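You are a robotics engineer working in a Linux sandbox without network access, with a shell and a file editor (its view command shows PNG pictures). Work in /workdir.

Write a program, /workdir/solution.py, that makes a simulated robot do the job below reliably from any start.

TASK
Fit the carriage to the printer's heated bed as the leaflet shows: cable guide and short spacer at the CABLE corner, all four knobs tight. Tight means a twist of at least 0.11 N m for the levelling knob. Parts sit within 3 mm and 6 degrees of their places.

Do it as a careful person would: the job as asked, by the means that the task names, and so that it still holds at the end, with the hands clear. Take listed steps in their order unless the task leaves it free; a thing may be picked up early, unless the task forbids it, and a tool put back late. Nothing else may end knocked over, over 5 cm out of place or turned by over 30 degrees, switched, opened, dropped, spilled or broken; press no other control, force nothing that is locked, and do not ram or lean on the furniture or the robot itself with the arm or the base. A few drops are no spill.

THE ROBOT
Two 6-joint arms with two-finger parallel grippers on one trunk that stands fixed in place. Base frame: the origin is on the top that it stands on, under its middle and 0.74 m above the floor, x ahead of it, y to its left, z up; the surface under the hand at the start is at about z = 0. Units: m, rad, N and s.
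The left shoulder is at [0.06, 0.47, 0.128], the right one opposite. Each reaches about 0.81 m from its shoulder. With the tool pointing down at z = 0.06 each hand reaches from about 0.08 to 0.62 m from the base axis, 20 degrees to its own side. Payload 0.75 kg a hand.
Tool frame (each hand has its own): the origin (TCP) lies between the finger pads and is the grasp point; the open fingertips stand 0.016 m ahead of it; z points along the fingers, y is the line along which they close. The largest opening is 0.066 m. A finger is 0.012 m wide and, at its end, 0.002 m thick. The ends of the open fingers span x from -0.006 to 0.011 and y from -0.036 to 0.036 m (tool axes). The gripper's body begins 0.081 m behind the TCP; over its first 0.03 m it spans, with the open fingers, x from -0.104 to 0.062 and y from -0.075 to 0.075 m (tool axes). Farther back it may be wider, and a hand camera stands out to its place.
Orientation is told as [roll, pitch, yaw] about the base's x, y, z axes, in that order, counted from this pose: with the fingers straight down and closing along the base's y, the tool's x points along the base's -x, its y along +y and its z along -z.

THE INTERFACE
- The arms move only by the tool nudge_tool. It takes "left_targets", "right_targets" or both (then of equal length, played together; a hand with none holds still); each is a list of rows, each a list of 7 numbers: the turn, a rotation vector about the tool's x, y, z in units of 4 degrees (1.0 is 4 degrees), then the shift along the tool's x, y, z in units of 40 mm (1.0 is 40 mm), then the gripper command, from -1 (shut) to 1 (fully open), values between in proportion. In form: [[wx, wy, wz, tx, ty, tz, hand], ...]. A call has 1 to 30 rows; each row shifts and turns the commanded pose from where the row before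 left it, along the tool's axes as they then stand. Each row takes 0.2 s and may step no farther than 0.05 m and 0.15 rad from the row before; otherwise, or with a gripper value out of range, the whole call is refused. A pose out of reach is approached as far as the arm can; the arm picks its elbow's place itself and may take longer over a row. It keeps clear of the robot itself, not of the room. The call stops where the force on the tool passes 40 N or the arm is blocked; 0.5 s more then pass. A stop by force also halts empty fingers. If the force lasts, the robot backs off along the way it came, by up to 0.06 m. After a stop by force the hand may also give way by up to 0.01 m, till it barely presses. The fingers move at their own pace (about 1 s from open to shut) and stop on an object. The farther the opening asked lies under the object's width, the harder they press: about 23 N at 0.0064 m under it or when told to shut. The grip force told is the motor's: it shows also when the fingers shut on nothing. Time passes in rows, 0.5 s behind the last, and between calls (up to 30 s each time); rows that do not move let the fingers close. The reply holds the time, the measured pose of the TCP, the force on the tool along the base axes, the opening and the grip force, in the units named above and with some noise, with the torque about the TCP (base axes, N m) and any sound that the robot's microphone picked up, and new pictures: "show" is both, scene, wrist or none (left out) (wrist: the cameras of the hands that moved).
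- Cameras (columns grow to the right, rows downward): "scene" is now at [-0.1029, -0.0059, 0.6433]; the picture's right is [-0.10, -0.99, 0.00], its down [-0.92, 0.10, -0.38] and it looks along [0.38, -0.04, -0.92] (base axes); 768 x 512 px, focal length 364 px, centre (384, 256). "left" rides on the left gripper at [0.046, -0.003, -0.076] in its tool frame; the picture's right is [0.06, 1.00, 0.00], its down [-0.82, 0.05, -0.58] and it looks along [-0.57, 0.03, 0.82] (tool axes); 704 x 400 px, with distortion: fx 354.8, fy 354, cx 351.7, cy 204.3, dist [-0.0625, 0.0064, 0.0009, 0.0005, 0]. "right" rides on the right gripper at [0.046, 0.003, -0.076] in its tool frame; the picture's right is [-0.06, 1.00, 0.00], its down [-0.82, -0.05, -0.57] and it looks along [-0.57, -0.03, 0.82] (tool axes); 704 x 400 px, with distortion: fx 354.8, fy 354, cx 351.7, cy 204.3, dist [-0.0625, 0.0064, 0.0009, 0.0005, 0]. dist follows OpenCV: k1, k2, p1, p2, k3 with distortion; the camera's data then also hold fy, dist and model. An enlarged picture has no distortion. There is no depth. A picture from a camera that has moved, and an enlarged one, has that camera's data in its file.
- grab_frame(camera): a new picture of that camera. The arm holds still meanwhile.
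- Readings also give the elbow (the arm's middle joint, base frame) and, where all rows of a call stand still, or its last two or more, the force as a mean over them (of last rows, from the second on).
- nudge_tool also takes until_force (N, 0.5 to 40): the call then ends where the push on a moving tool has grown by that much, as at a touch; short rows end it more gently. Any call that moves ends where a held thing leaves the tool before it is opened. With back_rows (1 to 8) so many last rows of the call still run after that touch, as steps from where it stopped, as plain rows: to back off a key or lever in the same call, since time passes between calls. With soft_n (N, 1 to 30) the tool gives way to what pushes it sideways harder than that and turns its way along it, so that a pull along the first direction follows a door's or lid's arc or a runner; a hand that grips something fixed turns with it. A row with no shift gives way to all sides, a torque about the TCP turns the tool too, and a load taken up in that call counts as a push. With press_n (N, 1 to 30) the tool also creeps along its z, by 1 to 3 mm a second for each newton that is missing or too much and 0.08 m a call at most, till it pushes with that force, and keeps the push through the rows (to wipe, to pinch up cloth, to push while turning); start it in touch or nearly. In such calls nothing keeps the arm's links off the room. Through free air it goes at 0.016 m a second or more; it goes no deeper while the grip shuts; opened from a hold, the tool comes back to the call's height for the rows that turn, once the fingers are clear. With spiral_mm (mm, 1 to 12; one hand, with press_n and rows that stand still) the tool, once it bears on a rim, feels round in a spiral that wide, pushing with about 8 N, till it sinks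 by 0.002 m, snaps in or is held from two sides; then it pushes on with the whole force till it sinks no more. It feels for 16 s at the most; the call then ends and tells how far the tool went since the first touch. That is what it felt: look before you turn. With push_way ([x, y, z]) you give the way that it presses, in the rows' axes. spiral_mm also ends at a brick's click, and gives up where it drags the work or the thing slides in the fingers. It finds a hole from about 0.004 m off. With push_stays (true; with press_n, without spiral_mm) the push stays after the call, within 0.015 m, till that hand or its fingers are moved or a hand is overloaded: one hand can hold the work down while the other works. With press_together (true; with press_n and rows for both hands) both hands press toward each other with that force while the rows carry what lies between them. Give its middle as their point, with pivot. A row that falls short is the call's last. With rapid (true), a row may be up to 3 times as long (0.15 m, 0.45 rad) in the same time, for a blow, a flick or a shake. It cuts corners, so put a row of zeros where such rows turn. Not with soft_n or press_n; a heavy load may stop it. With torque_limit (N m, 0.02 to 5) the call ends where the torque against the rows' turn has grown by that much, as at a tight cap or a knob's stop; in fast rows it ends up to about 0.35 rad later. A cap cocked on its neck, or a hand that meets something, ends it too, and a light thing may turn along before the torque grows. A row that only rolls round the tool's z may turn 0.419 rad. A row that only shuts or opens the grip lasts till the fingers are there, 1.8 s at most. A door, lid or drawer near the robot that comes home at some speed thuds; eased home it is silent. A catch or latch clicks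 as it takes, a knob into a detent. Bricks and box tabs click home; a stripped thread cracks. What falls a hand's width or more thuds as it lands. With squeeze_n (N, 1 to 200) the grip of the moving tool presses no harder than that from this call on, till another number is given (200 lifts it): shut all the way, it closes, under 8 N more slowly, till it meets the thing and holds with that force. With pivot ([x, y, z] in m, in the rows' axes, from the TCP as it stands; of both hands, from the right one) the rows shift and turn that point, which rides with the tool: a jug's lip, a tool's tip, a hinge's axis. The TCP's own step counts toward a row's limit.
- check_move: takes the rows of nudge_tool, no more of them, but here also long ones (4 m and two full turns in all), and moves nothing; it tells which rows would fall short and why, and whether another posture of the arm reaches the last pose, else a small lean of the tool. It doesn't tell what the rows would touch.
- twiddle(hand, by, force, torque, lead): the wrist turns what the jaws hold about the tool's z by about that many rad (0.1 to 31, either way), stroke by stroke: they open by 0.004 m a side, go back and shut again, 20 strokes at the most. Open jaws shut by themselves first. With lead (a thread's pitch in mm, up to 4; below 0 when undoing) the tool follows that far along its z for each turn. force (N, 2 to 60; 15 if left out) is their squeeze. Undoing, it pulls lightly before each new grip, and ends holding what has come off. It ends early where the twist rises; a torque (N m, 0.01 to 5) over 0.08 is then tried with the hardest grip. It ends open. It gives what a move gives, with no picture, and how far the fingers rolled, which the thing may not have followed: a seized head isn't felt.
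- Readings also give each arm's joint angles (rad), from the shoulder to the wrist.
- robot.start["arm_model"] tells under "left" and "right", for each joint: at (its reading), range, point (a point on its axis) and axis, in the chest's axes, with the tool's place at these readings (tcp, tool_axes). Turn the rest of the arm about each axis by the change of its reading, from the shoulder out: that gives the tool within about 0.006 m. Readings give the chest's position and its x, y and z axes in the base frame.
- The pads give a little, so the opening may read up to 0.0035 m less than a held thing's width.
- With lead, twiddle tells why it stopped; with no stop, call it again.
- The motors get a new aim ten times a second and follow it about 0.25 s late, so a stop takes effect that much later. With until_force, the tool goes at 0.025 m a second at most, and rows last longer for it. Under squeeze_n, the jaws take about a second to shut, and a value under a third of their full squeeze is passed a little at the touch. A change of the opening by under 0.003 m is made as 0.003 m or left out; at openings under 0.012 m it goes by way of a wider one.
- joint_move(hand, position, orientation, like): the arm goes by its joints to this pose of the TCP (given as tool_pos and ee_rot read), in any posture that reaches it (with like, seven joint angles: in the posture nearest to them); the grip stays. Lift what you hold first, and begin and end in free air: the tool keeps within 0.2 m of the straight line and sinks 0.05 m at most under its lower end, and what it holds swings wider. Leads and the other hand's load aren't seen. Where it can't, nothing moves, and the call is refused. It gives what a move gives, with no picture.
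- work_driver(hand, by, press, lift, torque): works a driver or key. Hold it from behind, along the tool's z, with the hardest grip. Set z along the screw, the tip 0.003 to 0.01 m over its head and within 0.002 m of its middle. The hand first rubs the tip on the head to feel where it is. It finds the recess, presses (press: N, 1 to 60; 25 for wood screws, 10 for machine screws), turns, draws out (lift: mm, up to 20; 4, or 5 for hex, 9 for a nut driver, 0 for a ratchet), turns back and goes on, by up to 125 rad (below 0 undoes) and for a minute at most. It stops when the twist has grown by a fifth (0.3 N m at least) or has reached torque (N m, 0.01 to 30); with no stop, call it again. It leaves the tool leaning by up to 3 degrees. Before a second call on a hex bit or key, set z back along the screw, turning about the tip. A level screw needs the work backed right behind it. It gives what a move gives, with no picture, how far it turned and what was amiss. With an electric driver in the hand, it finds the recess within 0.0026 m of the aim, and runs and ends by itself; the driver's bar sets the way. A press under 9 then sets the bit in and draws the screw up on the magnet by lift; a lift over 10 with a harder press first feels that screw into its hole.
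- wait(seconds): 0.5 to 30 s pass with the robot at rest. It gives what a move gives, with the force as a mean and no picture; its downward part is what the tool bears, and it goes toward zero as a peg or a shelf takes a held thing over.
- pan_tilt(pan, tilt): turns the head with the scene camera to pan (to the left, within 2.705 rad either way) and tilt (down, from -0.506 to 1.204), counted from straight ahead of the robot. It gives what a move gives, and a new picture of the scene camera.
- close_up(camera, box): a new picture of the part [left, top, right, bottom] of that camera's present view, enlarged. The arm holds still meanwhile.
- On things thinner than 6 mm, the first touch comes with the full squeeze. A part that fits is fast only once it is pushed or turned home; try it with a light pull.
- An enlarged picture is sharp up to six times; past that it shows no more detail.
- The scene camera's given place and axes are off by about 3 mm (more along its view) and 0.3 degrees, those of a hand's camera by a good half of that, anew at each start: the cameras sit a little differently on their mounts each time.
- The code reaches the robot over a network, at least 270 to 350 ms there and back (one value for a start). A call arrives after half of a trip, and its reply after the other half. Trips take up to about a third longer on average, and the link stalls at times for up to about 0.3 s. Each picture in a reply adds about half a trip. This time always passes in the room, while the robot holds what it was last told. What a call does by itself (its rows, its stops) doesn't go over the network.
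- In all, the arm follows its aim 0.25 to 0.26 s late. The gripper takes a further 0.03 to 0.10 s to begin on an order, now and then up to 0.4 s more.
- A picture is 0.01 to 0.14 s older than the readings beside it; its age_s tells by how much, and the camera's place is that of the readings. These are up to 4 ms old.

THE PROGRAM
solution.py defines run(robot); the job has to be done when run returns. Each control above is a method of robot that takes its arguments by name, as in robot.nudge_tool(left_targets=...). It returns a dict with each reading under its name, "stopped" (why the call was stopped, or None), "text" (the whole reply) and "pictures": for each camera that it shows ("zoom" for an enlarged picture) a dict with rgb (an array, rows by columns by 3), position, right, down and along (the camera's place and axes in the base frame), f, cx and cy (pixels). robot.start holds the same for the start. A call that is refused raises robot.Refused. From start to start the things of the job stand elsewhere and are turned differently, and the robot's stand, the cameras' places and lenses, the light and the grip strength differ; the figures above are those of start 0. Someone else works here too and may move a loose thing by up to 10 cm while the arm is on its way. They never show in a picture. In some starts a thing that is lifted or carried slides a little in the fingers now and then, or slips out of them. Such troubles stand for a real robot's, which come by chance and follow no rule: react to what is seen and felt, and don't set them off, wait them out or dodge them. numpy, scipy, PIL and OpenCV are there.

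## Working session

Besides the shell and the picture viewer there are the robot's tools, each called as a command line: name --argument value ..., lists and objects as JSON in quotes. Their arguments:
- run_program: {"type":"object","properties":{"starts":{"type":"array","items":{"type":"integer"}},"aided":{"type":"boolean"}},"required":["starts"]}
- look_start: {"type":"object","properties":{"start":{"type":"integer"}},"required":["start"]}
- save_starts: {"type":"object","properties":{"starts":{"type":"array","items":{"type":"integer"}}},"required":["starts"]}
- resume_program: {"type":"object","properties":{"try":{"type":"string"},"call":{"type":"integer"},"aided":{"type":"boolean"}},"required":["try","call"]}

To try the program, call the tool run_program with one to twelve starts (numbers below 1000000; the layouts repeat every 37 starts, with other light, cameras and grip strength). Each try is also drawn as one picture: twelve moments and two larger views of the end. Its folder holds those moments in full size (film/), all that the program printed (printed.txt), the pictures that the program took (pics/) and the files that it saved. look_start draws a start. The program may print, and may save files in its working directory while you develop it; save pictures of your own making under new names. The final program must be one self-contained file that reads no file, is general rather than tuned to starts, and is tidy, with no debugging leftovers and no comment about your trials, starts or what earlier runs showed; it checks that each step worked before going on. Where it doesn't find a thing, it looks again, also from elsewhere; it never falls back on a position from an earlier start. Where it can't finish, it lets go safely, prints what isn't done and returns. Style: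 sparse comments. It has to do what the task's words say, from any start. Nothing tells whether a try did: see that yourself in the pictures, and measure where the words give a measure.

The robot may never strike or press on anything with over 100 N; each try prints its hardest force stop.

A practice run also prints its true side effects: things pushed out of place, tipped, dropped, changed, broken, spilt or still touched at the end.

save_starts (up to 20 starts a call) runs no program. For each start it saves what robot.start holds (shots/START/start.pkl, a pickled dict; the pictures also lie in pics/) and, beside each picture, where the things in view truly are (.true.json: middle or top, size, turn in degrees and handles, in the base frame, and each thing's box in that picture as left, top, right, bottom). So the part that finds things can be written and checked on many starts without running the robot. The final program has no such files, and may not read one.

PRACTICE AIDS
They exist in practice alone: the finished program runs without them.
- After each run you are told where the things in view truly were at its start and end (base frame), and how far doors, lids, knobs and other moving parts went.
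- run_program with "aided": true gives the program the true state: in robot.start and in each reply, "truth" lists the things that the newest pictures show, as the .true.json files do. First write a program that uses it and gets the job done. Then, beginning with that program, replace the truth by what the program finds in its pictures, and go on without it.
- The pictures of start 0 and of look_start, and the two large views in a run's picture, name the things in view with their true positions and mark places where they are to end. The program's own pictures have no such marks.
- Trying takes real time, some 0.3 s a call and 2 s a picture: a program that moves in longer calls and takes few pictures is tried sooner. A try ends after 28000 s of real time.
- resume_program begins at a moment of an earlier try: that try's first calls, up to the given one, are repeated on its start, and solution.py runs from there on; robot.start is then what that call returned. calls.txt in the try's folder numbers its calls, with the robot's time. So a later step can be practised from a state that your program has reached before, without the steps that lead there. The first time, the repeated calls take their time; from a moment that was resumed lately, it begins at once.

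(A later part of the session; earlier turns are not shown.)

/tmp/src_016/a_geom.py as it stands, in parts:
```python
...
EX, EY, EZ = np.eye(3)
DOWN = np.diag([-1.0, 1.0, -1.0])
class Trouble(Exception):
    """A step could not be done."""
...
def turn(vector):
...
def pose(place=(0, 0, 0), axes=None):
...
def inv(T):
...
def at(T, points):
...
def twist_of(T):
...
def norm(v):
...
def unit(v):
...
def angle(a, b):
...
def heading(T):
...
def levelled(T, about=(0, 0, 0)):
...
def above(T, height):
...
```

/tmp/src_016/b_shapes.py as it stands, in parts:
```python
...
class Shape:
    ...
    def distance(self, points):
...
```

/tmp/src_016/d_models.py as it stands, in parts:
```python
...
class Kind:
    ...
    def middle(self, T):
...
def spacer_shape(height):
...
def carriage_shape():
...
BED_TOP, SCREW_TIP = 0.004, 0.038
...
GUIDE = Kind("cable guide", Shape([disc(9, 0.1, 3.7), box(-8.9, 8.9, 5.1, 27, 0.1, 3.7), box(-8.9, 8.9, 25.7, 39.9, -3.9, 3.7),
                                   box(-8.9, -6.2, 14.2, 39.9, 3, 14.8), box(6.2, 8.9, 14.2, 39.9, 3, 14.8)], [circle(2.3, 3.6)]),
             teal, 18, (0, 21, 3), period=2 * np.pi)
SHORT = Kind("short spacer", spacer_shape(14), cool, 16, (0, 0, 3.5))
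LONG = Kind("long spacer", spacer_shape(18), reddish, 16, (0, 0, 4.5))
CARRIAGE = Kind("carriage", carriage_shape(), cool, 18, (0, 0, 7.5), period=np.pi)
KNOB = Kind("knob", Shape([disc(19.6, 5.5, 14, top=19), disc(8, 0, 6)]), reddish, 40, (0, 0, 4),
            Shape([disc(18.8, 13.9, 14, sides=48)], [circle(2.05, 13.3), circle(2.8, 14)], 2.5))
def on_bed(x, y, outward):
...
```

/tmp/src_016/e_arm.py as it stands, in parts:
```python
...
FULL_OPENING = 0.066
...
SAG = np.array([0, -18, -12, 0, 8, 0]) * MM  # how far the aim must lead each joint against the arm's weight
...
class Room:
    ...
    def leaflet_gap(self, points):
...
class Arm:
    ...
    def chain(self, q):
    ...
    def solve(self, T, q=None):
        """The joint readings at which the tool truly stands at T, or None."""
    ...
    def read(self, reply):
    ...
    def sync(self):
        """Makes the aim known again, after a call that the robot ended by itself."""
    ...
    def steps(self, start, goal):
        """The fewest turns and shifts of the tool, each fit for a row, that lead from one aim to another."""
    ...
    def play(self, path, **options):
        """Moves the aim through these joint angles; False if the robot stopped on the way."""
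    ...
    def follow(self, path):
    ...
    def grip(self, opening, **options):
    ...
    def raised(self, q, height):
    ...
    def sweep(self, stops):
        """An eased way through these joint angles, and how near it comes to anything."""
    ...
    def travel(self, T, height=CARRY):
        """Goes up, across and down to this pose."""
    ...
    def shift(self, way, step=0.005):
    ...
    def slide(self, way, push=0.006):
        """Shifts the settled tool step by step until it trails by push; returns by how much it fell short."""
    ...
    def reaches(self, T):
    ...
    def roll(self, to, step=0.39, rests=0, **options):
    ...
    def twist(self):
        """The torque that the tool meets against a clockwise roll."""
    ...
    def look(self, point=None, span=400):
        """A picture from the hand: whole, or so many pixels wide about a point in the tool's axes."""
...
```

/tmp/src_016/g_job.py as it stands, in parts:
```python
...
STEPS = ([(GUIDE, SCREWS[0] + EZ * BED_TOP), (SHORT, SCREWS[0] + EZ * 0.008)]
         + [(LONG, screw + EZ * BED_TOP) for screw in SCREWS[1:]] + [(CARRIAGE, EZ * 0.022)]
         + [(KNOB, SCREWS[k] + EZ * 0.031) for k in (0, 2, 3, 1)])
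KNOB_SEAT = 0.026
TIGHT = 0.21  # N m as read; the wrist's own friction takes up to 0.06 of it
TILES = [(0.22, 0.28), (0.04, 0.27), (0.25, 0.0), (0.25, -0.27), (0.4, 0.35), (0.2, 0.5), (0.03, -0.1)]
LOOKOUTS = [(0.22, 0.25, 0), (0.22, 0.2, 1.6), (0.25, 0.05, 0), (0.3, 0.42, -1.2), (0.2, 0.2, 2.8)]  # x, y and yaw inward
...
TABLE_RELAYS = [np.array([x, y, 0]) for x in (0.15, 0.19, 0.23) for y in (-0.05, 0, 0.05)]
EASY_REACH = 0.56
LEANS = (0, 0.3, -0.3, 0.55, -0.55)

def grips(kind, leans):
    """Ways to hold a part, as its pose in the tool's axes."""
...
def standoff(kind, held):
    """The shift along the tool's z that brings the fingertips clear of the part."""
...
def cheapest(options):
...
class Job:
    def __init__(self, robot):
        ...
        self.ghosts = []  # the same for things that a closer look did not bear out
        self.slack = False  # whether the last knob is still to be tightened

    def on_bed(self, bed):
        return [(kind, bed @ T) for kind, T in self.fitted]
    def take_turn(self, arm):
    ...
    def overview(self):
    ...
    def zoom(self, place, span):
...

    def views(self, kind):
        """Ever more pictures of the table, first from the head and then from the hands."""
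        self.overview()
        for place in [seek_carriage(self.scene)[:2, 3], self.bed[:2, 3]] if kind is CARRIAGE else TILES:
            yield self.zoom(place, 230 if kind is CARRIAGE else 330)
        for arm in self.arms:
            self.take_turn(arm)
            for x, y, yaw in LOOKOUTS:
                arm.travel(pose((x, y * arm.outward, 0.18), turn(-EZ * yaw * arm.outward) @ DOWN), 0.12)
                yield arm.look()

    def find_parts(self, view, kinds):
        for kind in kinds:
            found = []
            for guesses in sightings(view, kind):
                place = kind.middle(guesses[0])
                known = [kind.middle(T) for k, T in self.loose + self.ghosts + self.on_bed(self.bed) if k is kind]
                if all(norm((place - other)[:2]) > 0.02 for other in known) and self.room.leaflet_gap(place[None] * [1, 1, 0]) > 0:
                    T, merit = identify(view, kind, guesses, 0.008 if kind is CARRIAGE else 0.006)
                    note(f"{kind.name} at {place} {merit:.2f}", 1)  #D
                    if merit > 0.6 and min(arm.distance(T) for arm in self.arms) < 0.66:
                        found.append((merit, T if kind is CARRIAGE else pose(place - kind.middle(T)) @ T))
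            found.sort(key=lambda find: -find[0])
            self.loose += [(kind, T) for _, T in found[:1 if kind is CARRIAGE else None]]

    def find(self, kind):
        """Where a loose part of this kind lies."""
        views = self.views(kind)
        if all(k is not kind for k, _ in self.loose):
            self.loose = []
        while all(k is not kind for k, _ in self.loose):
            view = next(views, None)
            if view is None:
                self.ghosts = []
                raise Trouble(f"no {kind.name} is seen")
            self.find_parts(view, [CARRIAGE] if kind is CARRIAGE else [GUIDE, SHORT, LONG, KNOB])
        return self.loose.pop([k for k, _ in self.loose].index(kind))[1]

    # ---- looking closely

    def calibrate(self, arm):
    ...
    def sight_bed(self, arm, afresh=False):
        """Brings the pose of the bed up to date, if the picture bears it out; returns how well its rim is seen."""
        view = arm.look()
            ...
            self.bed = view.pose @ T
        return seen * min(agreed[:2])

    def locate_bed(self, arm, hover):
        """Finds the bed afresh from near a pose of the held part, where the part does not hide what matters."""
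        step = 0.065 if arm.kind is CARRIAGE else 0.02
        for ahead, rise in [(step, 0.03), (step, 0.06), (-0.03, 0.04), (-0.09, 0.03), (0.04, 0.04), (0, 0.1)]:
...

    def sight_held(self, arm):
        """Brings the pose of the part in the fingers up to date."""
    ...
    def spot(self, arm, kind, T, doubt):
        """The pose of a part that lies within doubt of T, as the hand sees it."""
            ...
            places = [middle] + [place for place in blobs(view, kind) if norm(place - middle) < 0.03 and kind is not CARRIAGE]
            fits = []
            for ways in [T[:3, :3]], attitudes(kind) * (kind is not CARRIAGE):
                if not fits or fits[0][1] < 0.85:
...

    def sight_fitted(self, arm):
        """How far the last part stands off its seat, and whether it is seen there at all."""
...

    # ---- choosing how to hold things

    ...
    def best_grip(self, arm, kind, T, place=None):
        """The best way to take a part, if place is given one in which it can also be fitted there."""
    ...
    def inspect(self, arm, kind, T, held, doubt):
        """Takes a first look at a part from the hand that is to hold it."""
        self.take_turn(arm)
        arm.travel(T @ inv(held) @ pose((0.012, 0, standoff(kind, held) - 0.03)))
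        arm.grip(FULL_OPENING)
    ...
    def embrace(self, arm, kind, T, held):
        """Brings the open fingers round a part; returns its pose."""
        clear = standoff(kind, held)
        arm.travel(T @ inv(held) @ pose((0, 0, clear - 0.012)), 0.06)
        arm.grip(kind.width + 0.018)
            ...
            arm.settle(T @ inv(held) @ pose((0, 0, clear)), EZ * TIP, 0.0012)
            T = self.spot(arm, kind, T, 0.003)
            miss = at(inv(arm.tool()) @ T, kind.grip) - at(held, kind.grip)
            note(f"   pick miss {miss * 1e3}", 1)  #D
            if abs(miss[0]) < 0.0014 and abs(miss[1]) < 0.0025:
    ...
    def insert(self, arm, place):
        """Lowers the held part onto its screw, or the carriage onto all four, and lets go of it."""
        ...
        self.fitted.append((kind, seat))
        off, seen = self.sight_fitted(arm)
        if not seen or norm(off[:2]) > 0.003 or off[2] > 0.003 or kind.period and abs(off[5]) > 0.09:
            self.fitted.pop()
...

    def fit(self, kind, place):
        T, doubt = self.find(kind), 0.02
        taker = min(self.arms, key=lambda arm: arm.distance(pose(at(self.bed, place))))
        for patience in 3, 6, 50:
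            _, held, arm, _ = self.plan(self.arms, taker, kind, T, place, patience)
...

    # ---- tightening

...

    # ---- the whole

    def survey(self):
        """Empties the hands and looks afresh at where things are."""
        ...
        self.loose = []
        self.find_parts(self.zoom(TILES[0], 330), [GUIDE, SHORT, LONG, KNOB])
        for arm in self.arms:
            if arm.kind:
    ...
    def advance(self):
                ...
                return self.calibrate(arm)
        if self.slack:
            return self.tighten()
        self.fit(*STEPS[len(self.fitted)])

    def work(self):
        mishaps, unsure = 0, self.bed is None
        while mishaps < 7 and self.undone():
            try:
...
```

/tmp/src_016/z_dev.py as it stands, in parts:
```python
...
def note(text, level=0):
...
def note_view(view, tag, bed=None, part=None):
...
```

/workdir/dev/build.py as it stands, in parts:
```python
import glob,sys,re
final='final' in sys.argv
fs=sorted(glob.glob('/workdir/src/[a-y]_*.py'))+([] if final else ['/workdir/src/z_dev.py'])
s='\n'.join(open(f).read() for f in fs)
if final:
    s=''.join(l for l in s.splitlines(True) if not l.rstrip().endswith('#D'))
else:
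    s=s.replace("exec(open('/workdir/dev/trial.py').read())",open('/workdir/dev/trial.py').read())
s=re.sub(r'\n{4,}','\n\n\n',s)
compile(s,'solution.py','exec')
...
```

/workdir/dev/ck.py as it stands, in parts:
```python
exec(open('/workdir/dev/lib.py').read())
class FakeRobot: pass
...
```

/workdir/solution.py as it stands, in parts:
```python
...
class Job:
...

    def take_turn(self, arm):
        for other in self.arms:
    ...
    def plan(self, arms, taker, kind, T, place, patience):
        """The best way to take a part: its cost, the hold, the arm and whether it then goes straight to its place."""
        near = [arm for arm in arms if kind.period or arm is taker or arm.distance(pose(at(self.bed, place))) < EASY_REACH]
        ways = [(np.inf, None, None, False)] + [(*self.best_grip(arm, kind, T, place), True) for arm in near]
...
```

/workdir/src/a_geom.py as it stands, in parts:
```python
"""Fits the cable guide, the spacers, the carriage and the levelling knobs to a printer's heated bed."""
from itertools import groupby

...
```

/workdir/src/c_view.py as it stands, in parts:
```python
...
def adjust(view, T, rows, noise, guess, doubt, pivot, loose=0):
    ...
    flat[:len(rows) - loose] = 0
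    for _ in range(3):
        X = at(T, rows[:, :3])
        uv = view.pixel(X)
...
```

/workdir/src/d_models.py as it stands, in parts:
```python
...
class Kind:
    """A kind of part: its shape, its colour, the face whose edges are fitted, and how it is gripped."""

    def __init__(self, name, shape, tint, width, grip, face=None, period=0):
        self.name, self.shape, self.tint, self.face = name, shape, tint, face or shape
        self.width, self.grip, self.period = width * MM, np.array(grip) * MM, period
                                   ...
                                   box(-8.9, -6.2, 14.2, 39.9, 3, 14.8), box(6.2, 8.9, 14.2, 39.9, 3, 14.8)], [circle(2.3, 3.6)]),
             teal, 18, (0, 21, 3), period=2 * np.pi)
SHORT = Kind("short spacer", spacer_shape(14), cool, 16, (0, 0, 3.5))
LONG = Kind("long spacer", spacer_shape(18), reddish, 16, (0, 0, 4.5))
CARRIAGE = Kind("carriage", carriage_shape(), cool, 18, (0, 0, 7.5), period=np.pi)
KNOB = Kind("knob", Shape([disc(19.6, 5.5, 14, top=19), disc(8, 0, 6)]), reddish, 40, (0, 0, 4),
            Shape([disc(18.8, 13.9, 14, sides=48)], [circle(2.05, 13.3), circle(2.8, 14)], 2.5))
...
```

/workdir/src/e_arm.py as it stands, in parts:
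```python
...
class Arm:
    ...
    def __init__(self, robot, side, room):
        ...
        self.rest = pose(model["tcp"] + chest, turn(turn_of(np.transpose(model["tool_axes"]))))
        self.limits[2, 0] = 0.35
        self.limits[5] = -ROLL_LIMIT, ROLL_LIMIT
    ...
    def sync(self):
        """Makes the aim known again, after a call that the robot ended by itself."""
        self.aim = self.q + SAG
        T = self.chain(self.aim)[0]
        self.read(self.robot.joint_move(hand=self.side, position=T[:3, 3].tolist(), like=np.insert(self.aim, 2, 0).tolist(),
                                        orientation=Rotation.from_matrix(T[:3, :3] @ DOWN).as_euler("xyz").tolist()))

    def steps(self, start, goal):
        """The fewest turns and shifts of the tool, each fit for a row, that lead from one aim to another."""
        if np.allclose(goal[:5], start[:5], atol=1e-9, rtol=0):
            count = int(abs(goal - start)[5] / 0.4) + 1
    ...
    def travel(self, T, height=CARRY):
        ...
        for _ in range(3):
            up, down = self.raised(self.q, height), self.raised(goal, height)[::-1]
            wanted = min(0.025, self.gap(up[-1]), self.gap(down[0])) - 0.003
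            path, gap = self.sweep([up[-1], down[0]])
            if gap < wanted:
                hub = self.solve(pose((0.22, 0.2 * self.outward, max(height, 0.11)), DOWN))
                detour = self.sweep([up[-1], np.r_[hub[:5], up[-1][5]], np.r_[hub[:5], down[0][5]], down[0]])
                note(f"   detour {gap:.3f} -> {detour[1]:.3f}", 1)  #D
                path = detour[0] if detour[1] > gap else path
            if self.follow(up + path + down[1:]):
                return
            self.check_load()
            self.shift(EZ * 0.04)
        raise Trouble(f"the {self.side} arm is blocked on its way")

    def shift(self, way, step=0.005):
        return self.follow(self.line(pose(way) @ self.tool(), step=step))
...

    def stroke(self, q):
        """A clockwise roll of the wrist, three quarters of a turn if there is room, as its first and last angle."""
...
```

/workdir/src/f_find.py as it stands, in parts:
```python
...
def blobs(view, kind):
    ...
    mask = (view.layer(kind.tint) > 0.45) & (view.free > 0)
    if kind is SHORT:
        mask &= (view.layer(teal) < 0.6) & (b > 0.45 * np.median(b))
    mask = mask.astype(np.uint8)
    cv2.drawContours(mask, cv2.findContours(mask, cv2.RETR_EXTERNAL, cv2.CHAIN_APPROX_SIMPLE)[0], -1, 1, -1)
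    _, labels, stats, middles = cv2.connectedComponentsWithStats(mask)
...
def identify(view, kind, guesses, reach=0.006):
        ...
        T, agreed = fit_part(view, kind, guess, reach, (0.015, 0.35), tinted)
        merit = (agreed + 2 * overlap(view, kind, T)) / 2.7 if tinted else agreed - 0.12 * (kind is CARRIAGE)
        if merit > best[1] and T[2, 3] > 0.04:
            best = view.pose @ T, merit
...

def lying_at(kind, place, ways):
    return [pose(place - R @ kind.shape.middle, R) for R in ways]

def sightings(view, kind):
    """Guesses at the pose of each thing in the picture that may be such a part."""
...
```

View /tmp/m1.png

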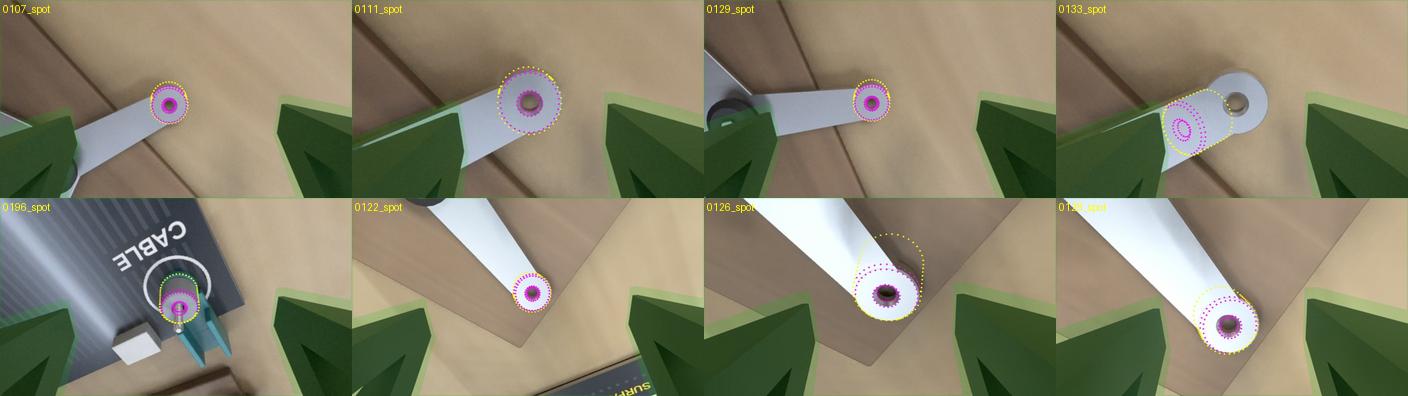

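```bash
cd /workdir && cat > /tmp/e.py <<'E'
exec(open('/workdir/dev/ed.py').read())
sub(F,'''        merit = (agreed + 2 * overlap(view, kind, T)) / 2.7 if tinted else agreed - 0.12 * (kind is CARRIAGE)
''','''        alike = likeness(view, kind, T, np.zeros((1, 3)))[0]
        merit = min((agreed + 2 * overlap(view, kind, T)) / 2.7, alike + 0.3) if tinted else (agreed + alike) / 2 + 0.08
''')
between(F,'def sightings(view, kind):',None,'''def sightings(view, kind, bed):
    """Guesses at the pose of each thing in the picture that may be such a part, on the table or on the bed."""
    if kind is CARRIAGE:
        roughs = seek_carriage(view), seek_carriage(view, steel, 0.022)
        return [[rough, rough @ pose(axes=turn(EZ * np.pi / 2))] for rough in roughs]
    found = [lying_at(kind, place, attitudes(kind)) for place in blobs(view, kind)]
    if kind is SHORT and bed is not None:
        tiles = at(bed, [(x, y, BED_TOP) for x in (-0.065, 0, 0.065) for y in (-0.065, 0, 0.065)])
        found += [[T] for T, score in (scan(view, kind, pose(tile), 0.036) for tile in tiles) if score > 0.55]
    return found
''')
E
python3 /tmp/e.py; cat > dev/h1.py <<'E'
exec(open('/workdir/dev/lib.py').read())
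import re
def bedof(run,call):
    B=None
    for l in open(f'/workdir/runs/{run}/log.txt'):
        m=re.match(r'\[(\d+) \d+\] bed \[(.*?)\]',l)
        if m and int(m[1])<=call:
            x=np.array(m[2].split(),float); B=pose([x[0],x[1],0],turn(EZ*x[5]))
    return B
for run in sys.argv[1:]:
    pics,fits=loadrun(run); n=0
    for call,f in sorted(pics.items()):
        p=loadpic(f)
        if p['position'][2]<0.5 or 'zoom' not in f: continue
        B=bedof(run,call)
        if B is None: continue
        n+=1
        if n>9: break
        v=View(p); out=[]
        for k in(GUIDE,SHORT,LONG,KNOB,CARRIAGE):
            if k is CARRIAGE and p['f']<1000: continue
            r=[]
            for g in sightings(v,k,B if p['f']>1000 else None):
                T,m=identify(v,k,g,0.008 if k is CARRIAGE else 0.006)
                if m>0.5: r.append(f"{m:.2f}@{k.middle(T)[0]*100:.0f},{k.middle(T)[1]*100:.0f},{T[2,3]*1e3:.0f}")
            if r: out.append(k.name[:2]+' '+' '.join(r))
        print(run[4:],call,int(p['f']),' | '.join(out))
E
python3 dev/h1.py 016_start9 016_start10 016_start14 016_start19
```

```text
start9 6 1329 sh 0.81@36,-24,9 | lo 0.99@25,16,8 | kn 1.06@34,17,13
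start9 7 926 ca 0.82@38,28,-1 | sh 0.95@28,29,4 | lo 1.00@25,16,6 1.00@28,24,5 1.01@28,20,2 | kn 1.04@9,15,13 1.05@9,24,13 1.06@16,21,9 1.07@34,17,11
start9 67 1329 ca 0.78@39,5,4 | sh 0.80@36,-24,11 | lo 1.00@25,16,3 | kn 1.06@34,17,12
start9 68 926 ca 0.72@40,5,2 | sh 0.95@22,23,8 | lo 1.00@25,16,5 1.00@28,24,5 1.00@28,20,2 | kn 1.04@9,15,14 1.05@9,24,11 1.06@16,21,9 1.07@34,17,10
start9 294 1323 ca 0.94@32,-34,1 0.95@31,-34,2
start9 301 1329 ca 0.67@40,5,3 | sh 0.82@36,-24,10 0.54@21,5,6 0.70@38,5,6 0.70@23,-10,16 0.66@38,-10,9 | lo 0.87@38,-10,8 0.89@23,-10,11 0.70@23,5,11 | kn 1.07@34,17,13
start9 302 926 ca 0.53@40,5,4 | lo 0.57@23,5,8 | kn 1.04@9,15,10 1.05@9,24,11 1.06@17,21,6 1.07@34,17,11
start9 304 1323 ca 0.94@32,-34,1 0.95@31,-34,2
start9 311 1329 ca 0.68@40,5,3 | sh 0.80@36,-24,8 0.56@21,5,8 0.70@38,5,6 0.68@23,-10,12 0.68@38,-10,10 | lo 0.87@38,-10,8 0.89@23,-10,12 0.69@23,5,11 | kn 1.07@34,17,13
start10 6 1245 lo 0.99@33,14,7 0.99@36,6,8 | kn 1.07@23,9,20 1.01@43,14,15
start10 7 868 ca 0.82@40,24,11 | sh 0.94@33,24,11 | lo 1.00@34,14,5 1.02@33,19,6 1.00@36,6,8 | kn 1.03@11,16,22 1.06@24,9,12 1.06@24,24,19 1.06@42,14,23
start10 32 1245 lo 0.98@33,14,8 0.99@36,6,8 | kn 1.07@24,9,15 1.00@43,14,14
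start10 33 868 ca 0.86@40,21,8 | sh 0.93@33,24,10 | lo 1.00@33,14,6 0.99@36,6,8 1.02@33,19,6 | kn 1.03@11,17,8 1.06@24,9,12 1.06@23,24,22 1.06@42,14,22
start10 100 1245 ca 0.59@23,1,4 | lo 0.99@33,14,7 0.99@36,6,8 | kn 1.07@23,9,22 1.01@42,14,17
start10 101 868 ca 0.56@23,1,3 | lo 1.00@34,14,5 1.02@33,19,6 1.00@36,6,4 | kn 1.02@11,16,20 1.06@24,9,14 1.06@24,24,19 1.05@42,14,16
start10 103 868 ca 0.56@23,1,2 | lo 1.00@33,14,5 1.02@33,19,6 1.00@36,6,4 | kn 1.04@11,16,20 1.06@24,9,12 1.05@24,25,10 1.06@42,14,17
start10 104 868 ca 0.51@23,1,1 | sh 0.60@23,-1,3 | kn 1.03@11,16,21 1.06@24,9,17 0.97@24,25,14
start10 105 868 ca 0.58@24,1,-6 | sh 0.53@22,-30,13 | lo 1.00@33,14,7 1.01@36,6,5 1.01@34,19,6 | kn 1.03@11,16,18 1.06@24,9,12 1.06@24,25,12 1.05@42,14,21
start14 6 1278 sh 0.59@40,-29,8 | lo 0.98@33,9,3
start14 7 894 ca 0.92@42,27,-5 | sh 0.92@31,24,8 | lo 1.00@33,15,0 1.01@33,19,5 1.01@33,9,6 | kn 1.02@7,11,12 1.03@15,7,11 1.06@26,24,9 1.06@40,17,9
start14 130 1278 ca 0.85@38,-19,-3 | sh 0.56@40,-29,15 0.87@33,-1,3 | lo 0.98@33,9,-0
start14 131 894 lo 0.99@33,15,1 1.00@33,19,4 1.01@33,9,-3 | kn 1.02@7,11,12 1.04@15,7,12 1.06@26,24,9 1.06@40,17,9
start14 133 894 lo 1.00@33,15,-1 1.00@33,19,3 1.01@33,9,2 | kn 1.02@7,11,11 1.03@15,7,10 1.06@26,24,9 1.06@40,17,9
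start14 134 894 kn 1.02@7,11,13 1.04@15,7,10
start14 135 894 ca 0.84@38,-19,-1 | lo 1.01@33,19,-2 1.00@32,15,6 0.99@33,9,6 | kn 1.02@7,11,15 1.06@15,7,7 1.06@26,24,10 1.06@40,17,9
start14 136 894 ca 0.87@38,-19,-5
start14 137 894 sh 0.60@45,69,7 | lo 0.99@33,19,3 1.00@33,9,-0 0.98@33,15,4 | kn 1.06@26,24,10 1.06@40,17,9 0.50@16,7,9
start19 6 1318 lo 1.00@24,18,5 | kn 1.07@18,16,15 1.05@29,22,13
start19 7 922 ca 0.96@27,38,-3 | sh 0.93@23,34,7 | lo 0.99@23,29,2 0.98@24,18,2 1.00@23,23,5 | kn 1.04@7,23,11 1.06@18,16,14 1.07@18,25,15 1.06@29,22,14
start19 96 1324 ca 0.55@15,10,1 | sh 0.79@15,8,14 | lo 0.99@24,18,7 | kn 1.07@18,16,17 0.97@30,22,8
start19 97 922 ca 0.62@15,10,-6 | lo 0.99@23,29,5 0.99@24,18,2 0.99@23,23,6 | kn 1.04@7,23,10 1.06@18,16,15 1.07@18,25,15 1.06@29,22,11
start19 104 1324 ca 0.56@15,10,6 | sh 0.78@15,8,15 | lo 0.99@24,18,7 | kn 1.07@18,16,14 0.96@29,22,10
start19 105 922 ca 0.59@15,10,6 | lo 0.98@23,29,3 1.00@24,18,3 1.00@23,23,6 | kn 1.04@7,23,10 1.06@18,16,16 1.07@18,25,15 1.06@29,22,11
start19 107 922 ca 0.58@15,10,7 | lo 0.99@23,29,4 0.99@24,18,2 1.00@23,23,6 | kn 1.04@7,23,11 1.06@18,16,15 1.07@18,25,15 1.06@29,22,13
start19 108 922 ca 0.62@15,10,-5 | lo 1.01@23,29,5 0.96@23,23,10 | kn 1.04@7,23,11 1.06@18,16,12 1.07@18,25,14
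start19 109 922 ca 0.66@15,10,1 | lo 1.00@24,23,3 1.00@23,29,5 0.99@24,18,7 | kn 1.04@7,23,11 1.06@18,16,15 1.07@18,25,13 1.06@29,22,11 0.56@48,-32,11
```

```bash
cd /workdir && cat > /tmp/e.py <<'E'
exec(open('/workdir/dev/ed.py').read())
# ---- kinds: the merit from which a find is sure
sub(D,'''    """A kind of part: its shape, its colour, the face whose edges are fitted, and how it is gripped."""

    def __init__(self, name, shape, tint, width, grip, face=None, period=0):
        self.name, self.shape, self.tint, self.face = name, shape, tint, face or shape''','''    """A kind of part: its shape, its colour, the merit of a sure find, how it is gripped, and the face whose edges are fitted."""

    def __init__(self, name, shape, tint, sure, width, grip, face=None, period=0):
        self.name, self.shape, self.tint, self.sure, self.face = name, shape, tint, sure, face or shape''')
sub(D,"teal, 18, (0, 21, 3)","teal, 0.62, 18, (0, 21, 3)")
sub(D,"spacer_shape(14), cool, 16","spacer_shape(14), cool, 0.76, 16")
sub(D,"spacer_shape(18), reddish, 16","spacer_shape(18), reddish, 0.8, 16")
sub(D,"carriage_shape(), cool, 18","carriage_shape(), cool, 0.75, 18")
sub(D,"reddish, 40, (0, 0, 4)","reddish, 0.85, 40, (0, 0, 4)")
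# ---- arm
sub(Ef,"self.limits[2, 0] = 0.35","self.limits[2, 0] = 0.2")
between(Ef,"        self.aim = self.q + SAG\n        T = self.chain","    def steps(",'''        aim = self.q + SAG
        T = self.chain(aim)[0]
        with suppress(self.robot.Refused):
            self.read(self.robot.joint_move(hand=self.side, position=T[:3, 3].tolist(), like=np.insert(aim, 2, 0).tolist(),
                                            orientation=Rotation.from_matrix(T[:3, :3] @ DOWN).as_euler("xyz").tolist()))
            self.aim = aim

''')
sub(A,"from itertools import groupby","from contextlib import suppress\nfrom itertools import groupby")
between(Ef,"        for _ in range(3):\n            up, down","    def shift(",'''        up, down = self.raised(self.q, height), self.raised(goal, height)[::-1]
        path, gap = self.sweep([up[-1], down[0]])
        if gap < min(0.025, self.gap(up[-1]), self.gap(down[0])) - 0.003:
            hub = self.solve(pose((0.22, 0.2 * self.outward, max(height, 0.11)), DOWN))
            detour = self.sweep([up[-1], np.r_[hub[:5], up[-1][5]], np.r_[hub[:5], down[0][5]], down[0]])
            note(f"   detour {gap:.3f} -> {detour[1]:.3f}", 1)  #D
            path = detour[0] if detour[1] > gap else path
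        if min(map(self.gap, path + down)) < min(0, self.gap(up[-1])) - 0.004:
            raise Trouble(f"the {self.side} arm has no clear way")
        if not self.follow(up + path + down[1:]):
            self.shift(EZ * 0.04)
            raise Trouble(f"the {self.side} arm is blocked on its way")

''')
sub(Ef,'''    def stroke(self, q):''','''    def nearest(self, T):
        """The pose, drawn toward the shoulder as far as the arm's length asks."""
        inward = unit((self.shoulder - T[:3, 3]) * [1, 1, 0])
        poses = (pose(inward * way) @ T for way in np.arange(0, 0.05, 0.006))
        return next((near for near in poses if self.solve(near) is not None), T)

    def stroke(self, q):''')
# ---- job
sub(G,"        self.slack = False  # whether the last knob is still to be tightened\n","        self.slack = False  # whether the last knob is still to be tightened\n        self.turned = 0  # and how far it has been turned\n")
between(G,"    def views(self, kind):","    # ---- looking closely",'''    def views(self, kind):
        """Ever more pictures of the table, first from the head and then from the hands."""
        self.overview()
        yield self.zoom(seek_carriage(self.scene)[:2, 3], 230) if kind is CARRIAGE else self.zoom(TILES[0], 330)
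        yield self.zoom(self.bed[:2, 3], 230)
        for place in TILES[1:]:
            yield self.zoom(place, 330)
        for arm in self.arms:
            self.take_turn(arm)
            for x, y, yaw in LOOKOUTS:
                with suppress(Trouble):
                    arm.travel(pose((x, y * arm.outward, 0.18), turn(-EZ * yaw * arm.outward) @ DOWN), 0.12)
                    yield arm.look()

    def vacant(self, kind, place):
        """Whether a new part of this kind could lie there."""
        foot = place[None] * [1, 1, 0]
        if self.room.leaflet_gap(foot) < 0 or min(arm.distance(pose(place)) for arm in self.arms) > 0.66:
            return False
        if kind is SHORT and any(k is CARRIAGE and k.shape.distance(at(inv(levelled(T)), foot + EZ * T[2, 3])) < 0.003
                                 for k, T in self.loose):
            return False
        return all(norm((place - kind.middle(T))[:2]) > 0.02 for k, T in self.loose + self.on_bed(self.bed) if k is kind)

    def find_parts(self, view, kind, keen=False):
        """Notes the parts of a kind that the picture surely shows; returns the other finds with their merits."""
        finds = []
        for guesses in sightings(view, kind, self.bed if keen else None):
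            place = kind.middle(guesses[0])
            if self.vacant(kind, place):
                T, merit = identify(view, kind, guesses, 0.008 if kind is CARRIAGE else 0.006)
                merit -= 0.2 * sum(k is kind and norm((place - k.middle(ghost))[:2]) < 0.02 for k, ghost in self.ghosts)
                note(f"{kind.name} at {place} {merit:.2f}", 1)  #D
                if merit > 0.55:
                    finds.append((merit, at_height(view, kind, T, place[2])))
        finds.sort(key=lambda find: -find[0])
        for merit, T in finds[:1 if kind is CARRIAGE else None]:
            if merit > kind.sure and self.vacant(kind, kind.middle(T)):
                self.loose.append((kind, T))
        return finds

    def find(self, kind):
        """Where a loose part of this kind lies."""
        views, finds = self.views(kind), []
        while all(k is not kind for k, _ in self.loose):
            view = next(views, None)
            if view is None and finds:
                return max(finds, key=lambda find: find[0])[1]
            if view is None:
                self.ghosts = []
                raise Trouble(f"no {kind.name} is seen")
            finds += self.find_parts(view, kind, keen=True)
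        return self.loose.pop([k for k, _ in self.loose].index(kind))[1]

''')
sub(F,'''def lying_at(''','''def at_height(view, kind, T, z):
    """The pose, slid along the line of sight until the part's middle is at this height."""
    middle = kind.middle(T)
    return pose(view.ground(view.pixel(at(inv(view.pose), middle)), z) - middle) @ T


def lying_at(''')
sub(G,'''        self.find_parts(self.zoom(TILES[0], 330), [GUIDE, SHORT, LONG, KNOB])
''','''        wanted = [kind for kind, _ in STEPS[len(self.fitted):]]
        if CARRIAGE in wanted:
            self.find_parts(self.zoom(seek_carriage(self.scene)[:2, 3], 230), CARRIAGE)
        view = self.zoom(TILES[0], 330)
        for kind in GUIDE, SHORT, LONG, KNOB:
            if kind in wanted:
                self.find_parts(view, kind)
''')
sub(G,'''        return seen * min(agreed[:2])
''','''        return seen * max(min(agreed[:2]), agreed[4] - 0.3)
''')
sub(G,"if the picture bears it out; returns how well its rim is seen.","if the picture bears it out; returns how well it is seen.")
between(G,"        step = 0.065 if arm.kind is CARRIAGE","    def sight_held",'''        step, best = 0.065 if arm.kind is CARRIAGE else 0.02, 0
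        for ahead, rise in [(step, 0.03), (step, 0.06), (-0.03, 0.04), (-0.09, 0.03), (0.04, 0.04), (0, 0.1)]:
            tool = self.bed @ hover @ inv(arm.held)
            tool = arm.nearest(pose(EZ * rise - tool[:3, 0] * [1, 1, 0] * ahead) @ tool)
            if best < 0.4 and arm.reaches(tool):
                arm.travel(tool)
                self.sight_held(arm)
                best = max(best, self.sight_bed(arm, afresh=True))
        if not best:
            raise Trouble("the bed is not where it was")

''')
sub(G,'''            fits = []
            for ways in''','''            if kind is SHORT:
                places.append(kind.middle(scan(view, kind, T, 0.025)[0]))
            fits = []
            for ways in''')
between(G,"    def sight_fitted(self, arm):","    # ---- choosing how",'''    def sits(self, arm):
        """Whether the last part is seen on its seat, from where the hand is or from farther off."""
        kind, seat = self.fitted[-1]
        for way in (0, 0, 0), (0.01, 0, -0.025), (-0.035, 0, 0):
            if any(way):
                arm.travel(arm.nearest(arm.tool() @ pose(way)))
            self.sight_bed(arm, afresh=True)
            view = arm.look(kind.middle(inv(arm.tool()) @ self.bed @ seat), 200 + 6000 * kind.shape.radius)
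            T, agreed = fit_part(view, kind, inv(view.pose) @ self.bed @ seat, 0.003, (0.004, 0.03), tinted=False)
            off = twist_of(inv(self.bed @ seat) @ view.pose @ T)
            note(f"placed {kind.name} {agreed:.2f} off {off[:3] * 1e3} {np.degrees(off[3:])}", 1)  #D
            note_view(view, "placed", part=(kind, T))  #D
            if agreed > 0.52 and norm(off[:2]) < 0.004 and off[2] < 0.007 and (not kind.period or abs(off[5]) < 0.09):
                return True
        return False

''')
sub(G,"arm.travel(T @ inv(held) @ pose((0.012, 0, standoff(kind, held) - 0.03)))","arm.travel(arm.nearest(T @ inv(held) @ pose((0.012, 0, standoff(kind, held) - 0.03))))")
sub(G,"arm.travel(T @ inv(held) @ pose((0, 0, clear - 0.012)), 0.06)","arm.travel(arm.nearest(T @ inv(held) @ pose((0, 0, clear - 0.012))), 0.06)")
sub(G,'''            T = self.spot(arm, kind, T, 0.003)
            miss = at(inv(arm.tool()) @ T, kind.grip) - at(held, kind.grip)
            note(f"   pick miss''','''            T, before = self.spot(arm, kind, T, 0.003), T
            if norm(kind.middle(T) - kind.middle(before)) > 0.008 or angle(T[:3, 2], before[:3, 2]) > 0.25:
                raise Trouble(f"the {kind.name} does not keep still")
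            miss = at(inv(arm.tool()) @ T, kind.grip) - at(held, kind.grip)
            note(f"   pick miss''')
between(G,"        off, seen = self.sight_fitted(arm)\n        if not seen or","    def fit(self",'''        self.slack, self.turned = kind is KNOB, 0
        if not self.sits(arm):
            self.fitted.pop()
            self.slack = False
            raise Trouble(f"the {kind.name} does not sit in its place")

''')
between(G,"    # ---- tightening","    # ---- the whole",'''    def draw_near(self, arm, screw):
        """Slides the bed by its carriage until this screw is in easy reach of the arm."""
        way = unit(unit((arm.shoulder - screw[:3, 3]) * [1, 1, 0]) - EX) * min(arm.distance(screw) - EASY_REACH + 0.006, 0.035)
        T = dict(self.on_bed(self.bed))[CARRIAGE]
        _, held, arm = cheapest(self.best_grip(arm, CARRIAGE, T) for arm in self.arms)
        self.embrace(arm, CARRIAGE, self.inspect(arm, CARRIAGE, T, held, 0.01), held)
        arm.grip(0)
        arm.shift(way, 0.002)
        arm.grip(CARRIAGE.width + 0.016)
        arm.shift(EZ * 0.045, 0.004)
        arm.grip(FULL_OPENING)
        self.survey()

    # ---- tightening

    def snug(self, arm, last):
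        """Turns the gripped knob on in small steps; True once it keeps taking the full twist."""
        twists = [0, 0]
        while (last - arm.aim[5]) * arm.clockwise > 0.05 and (len(twists) < 5 or max(twists[-2:]) > 0.08):
            arm.roll(arm.aim[5] + 0.05 * arm.clockwise, rests=3)
            twists.append(arm.twist())
            note(f"    snug q6 {arm.q[5] * arm.clockwise:.3f} lead {(arm.aim - arm.q)[5] * arm.clockwise * 1e3:.0f} twist {twists[-1]:.3f} idle 0 F {arm.force}", 1)  #D
            if np.mean(twists[-3:]) > TIGHT or len(twists) > 13 and np.mean(twists[-6:]) > TIGHT - 0.03:
                return True
        return False

    def turn_knob(self, arm, T, held, first, last):
        """Turns the knob between the open fingers stroke by stroke; False if it strays from them before it is tight."""
        for _ in range(int(1.4 * RUN_DOWN / abs(last - first)) + 1):
            arm.roll(first, rests=3)
            T = self.spot(arm, KNOB, T, 0.003)
            miss = at(inv(arm.tool()) @ T, KNOB.grip) - at(held, KNOB.grip)
            note(f"    stroke miss {miss * 1e3} turned {self.turned:.1f}", 1)  #D
            if not -0.002 < miss[0] < 0.004 or abs(miss[1]) > 0.004:
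                return False
            if not -0.0025 < miss[2] < 0.003:
                arm.slide(arm.tool()[:3, 2] * miss[2], 0.002)
            arm.grip(0)
            if arm.width < KNOB.width - 0.005:
                raise Trouble("the knob is not in the fingers")
            arm.play([arm.aim] * 3)
            tight = not arm.roll(last, 0.2, torque_limit=0.09) and self.snug(arm, last)
            self.turned += abs(arm.q[5] - first)
            note(f"    rolled to {arm.q[5] * arm.clockwise:.2f} turned {self.turned:.1f} twist {arm.twist():.3f} w {arm.width} F {arm.force}", 1)  #D
            arm.grip(KNOB.width + 0.012)
            if tight:
                return True
        return False

    def tighten(self, arm):
        seat = self.fitted[-1][1]
        held, T = next(grips(KNOB, [0])), levelled(self.bed @ seat)
        q = arm.solve(T @ inv(held))
        first, last = (0, 0) if q is None else arm.stroke(q)
        if abs(last - first) < 0.7:
            raise Trouble("there is no room to turn the knob")
        T = T @ pose(axes=turn(EZ * (heading(arm.tool(np.r_[q[:5], first]) @ held) - heading(T))))
        note(f"tighten {arm.side} stroke {first:.1f} {last:.1f}", 1)  #D
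        tight = False
        for _ in range(5):
            T = self.embrace(arm, KNOB, self.inspect(arm, KNOB, T, held, 0.008), held)
            tight, before = self.turn_knob(arm, T, held, first, last), tight
            arm.shift(EZ * 0.04, 0.004)
            arm.sync()
            if tight and (before or self.turned > 0.87 * RUN_DOWN):
                arm.grip(FULL_OPENING)
                self.fitted[-1], self.slack = (KNOB, above(seat, KNOB_SEAT - seat[2, 3])), False
                return
        raise Trouble("the knob does not get tight")

''')
sub(G,"KNOB_SEAT = 0.026\n","KNOB_SEAT = 0.026\nRUN_DOWN = 38  # rad from the tip of a screw to the seat\n")
sub(G,"EASY_REACH = 0.56\n","EASY_REACH, FULL_REACH = 0.56, 0.572\n")
sub(G,'''        if self.slack:
            return self.tighten()
        self.fit(*STEPS[len(self.fitted)])
''','''        kind, place = STEPS[len(self.fitted) - self.slack]
        target = pose(at(self.bed, place))
        taker = min(self.arms, key=lambda arm: arm.distance(target))
        if kind is KNOB and taker.distance(target) > FULL_REACH:
            self.draw_near(taker, target)
        elif self.slack:
            self.tighten(taker)
        else:
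            self.fit(taker, kind, place)
''')
sub(G,'''    def fit(self, kind, place):
        T, doubt = self.find(kind), 0.02
        taker = min(self.arms, key=lambda arm: arm.distance(pose(at(self.bed, place))))
''','''    def fit(self, taker, kind, place):
        T, doubt = self.find(kind), 0.02
''')
sub(G,"while mishaps < 7","while mishaps < 12")
E
python3 /tmp/e.py && python3 dev/build.py && cat > /tmp/a.py <<'E'
exec(open('/workdir/dev/ck.py').read())
job=loadck('/workdir/ckpt/4_710.0.pkl')
for lim in(0.35,0.2):
  for arm in job.arms:
    arm.limits[2,0]=lim
    out=[]
    for z in(0.045,0.06,0.075,0.09,0.12):
        d=unit(np.array([.36,-.46*arm.outward,0]))
        out.append(max(r for r in np.arange(.5,.62,.002) if arm.solve(pose(arm.shoulder*[1,1,0]+d*r+EZ*z,DOWN)) is not None))
    print(lim,arm.side,np.round(out,3))
E
python3 /tmp/a.py
```

```text
1668 lines
0.35 left [0.592 0.588 0.584 0.58  0.572]
0.35 right [0.592 0.588 0.586 0.582 0.572]
0.2 left [0.594 0.59  0.586 0.582 0.574]
0.2 right [0.594 0.59  0.586 0.582 0.574]
```

```bash
cd /workdir && cat > /tmp/e.py <<'E'
exec(open('/workdir/dev/ed.py').read())
sub(F,'''        roughs = seek_carriage(view), seek_carriage(view, steel, 0.022)
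''','''        roughs = [seek_carriage(view)]
        if bed is not None:
            roughs += [T for T in [seek_carriage(view, steel, 0.022)] if norm((T - bed)[:2, 3]) < 0.1]
''')
sub(G,'''    def draw_near(self, arm, screw):
        """Slides the bed by its carriage until this screw is in easy reach of the arm."""
        way = unit(unit((arm.shoulder - screw[:3, 3]) * [1, 1, 0]) - EX) * min(arm.distance(screw) - EASY_REACH + 0.006, 0.035)
''','''    def draw_near(self, taker, place):
        """Slides the bed by its carriage until a place on it is in easy reach of the taker."""
        inward = (taker.shoulder - at(self.bed, place)) * [1, 1, 0]
        way = unit(unit(inward) - EX) * min(norm(inward) - EASY_REACH + 0.006, 0.035)
''')
sub(G,'''        arm.grip(FULL_OPENING)
        self.survey()
''','''        arm.grip(FULL_OPENING)
        self.survey()
        if self.distance(taker, place) > FULL_REACH:
            raise Trouble("the bed is still too far away")
''')
sub(G,'''        target = pose(at(self.bed, place))
        taker = min(self.arms, key=lambda arm: arm.distance(target))
        if kind is KNOB and taker.distance(target) > FULL_REACH:
            self.draw_near(taker, target)
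''','''        taker = min(self.arms, key=lambda arm: self.distance(arm, place))
        if kind is KNOB and self.distance(taker, place) > FULL_REACH:
            self.draw_near(taker, place)
''')
sub(G,"arm.distance(pose(at(self.bed, place))) < EASY_REACH","self.distance(arm, place) < EASY_REACH")
sub(G,'''    def take_turn(''','''    def distance(self, arm, place):
        return arm.distance(self.bed @ pose(place))

    def take_turn(''')
E
python3 /tmp/e.py && python3 dev/build.py && python3 -m pyflakes solution.py 2>/dev/null | head; mkdir -p ckpt016 && mv ckpt/* ckpt016/; rm -rf runs/006* runs/008* runs/012*; free -m
```

```text
1675 lines
               total        used        free      shared  buff/cache   available
Mem:            3984         367        3540          13         312        3617
Swap:              0           0           0
```

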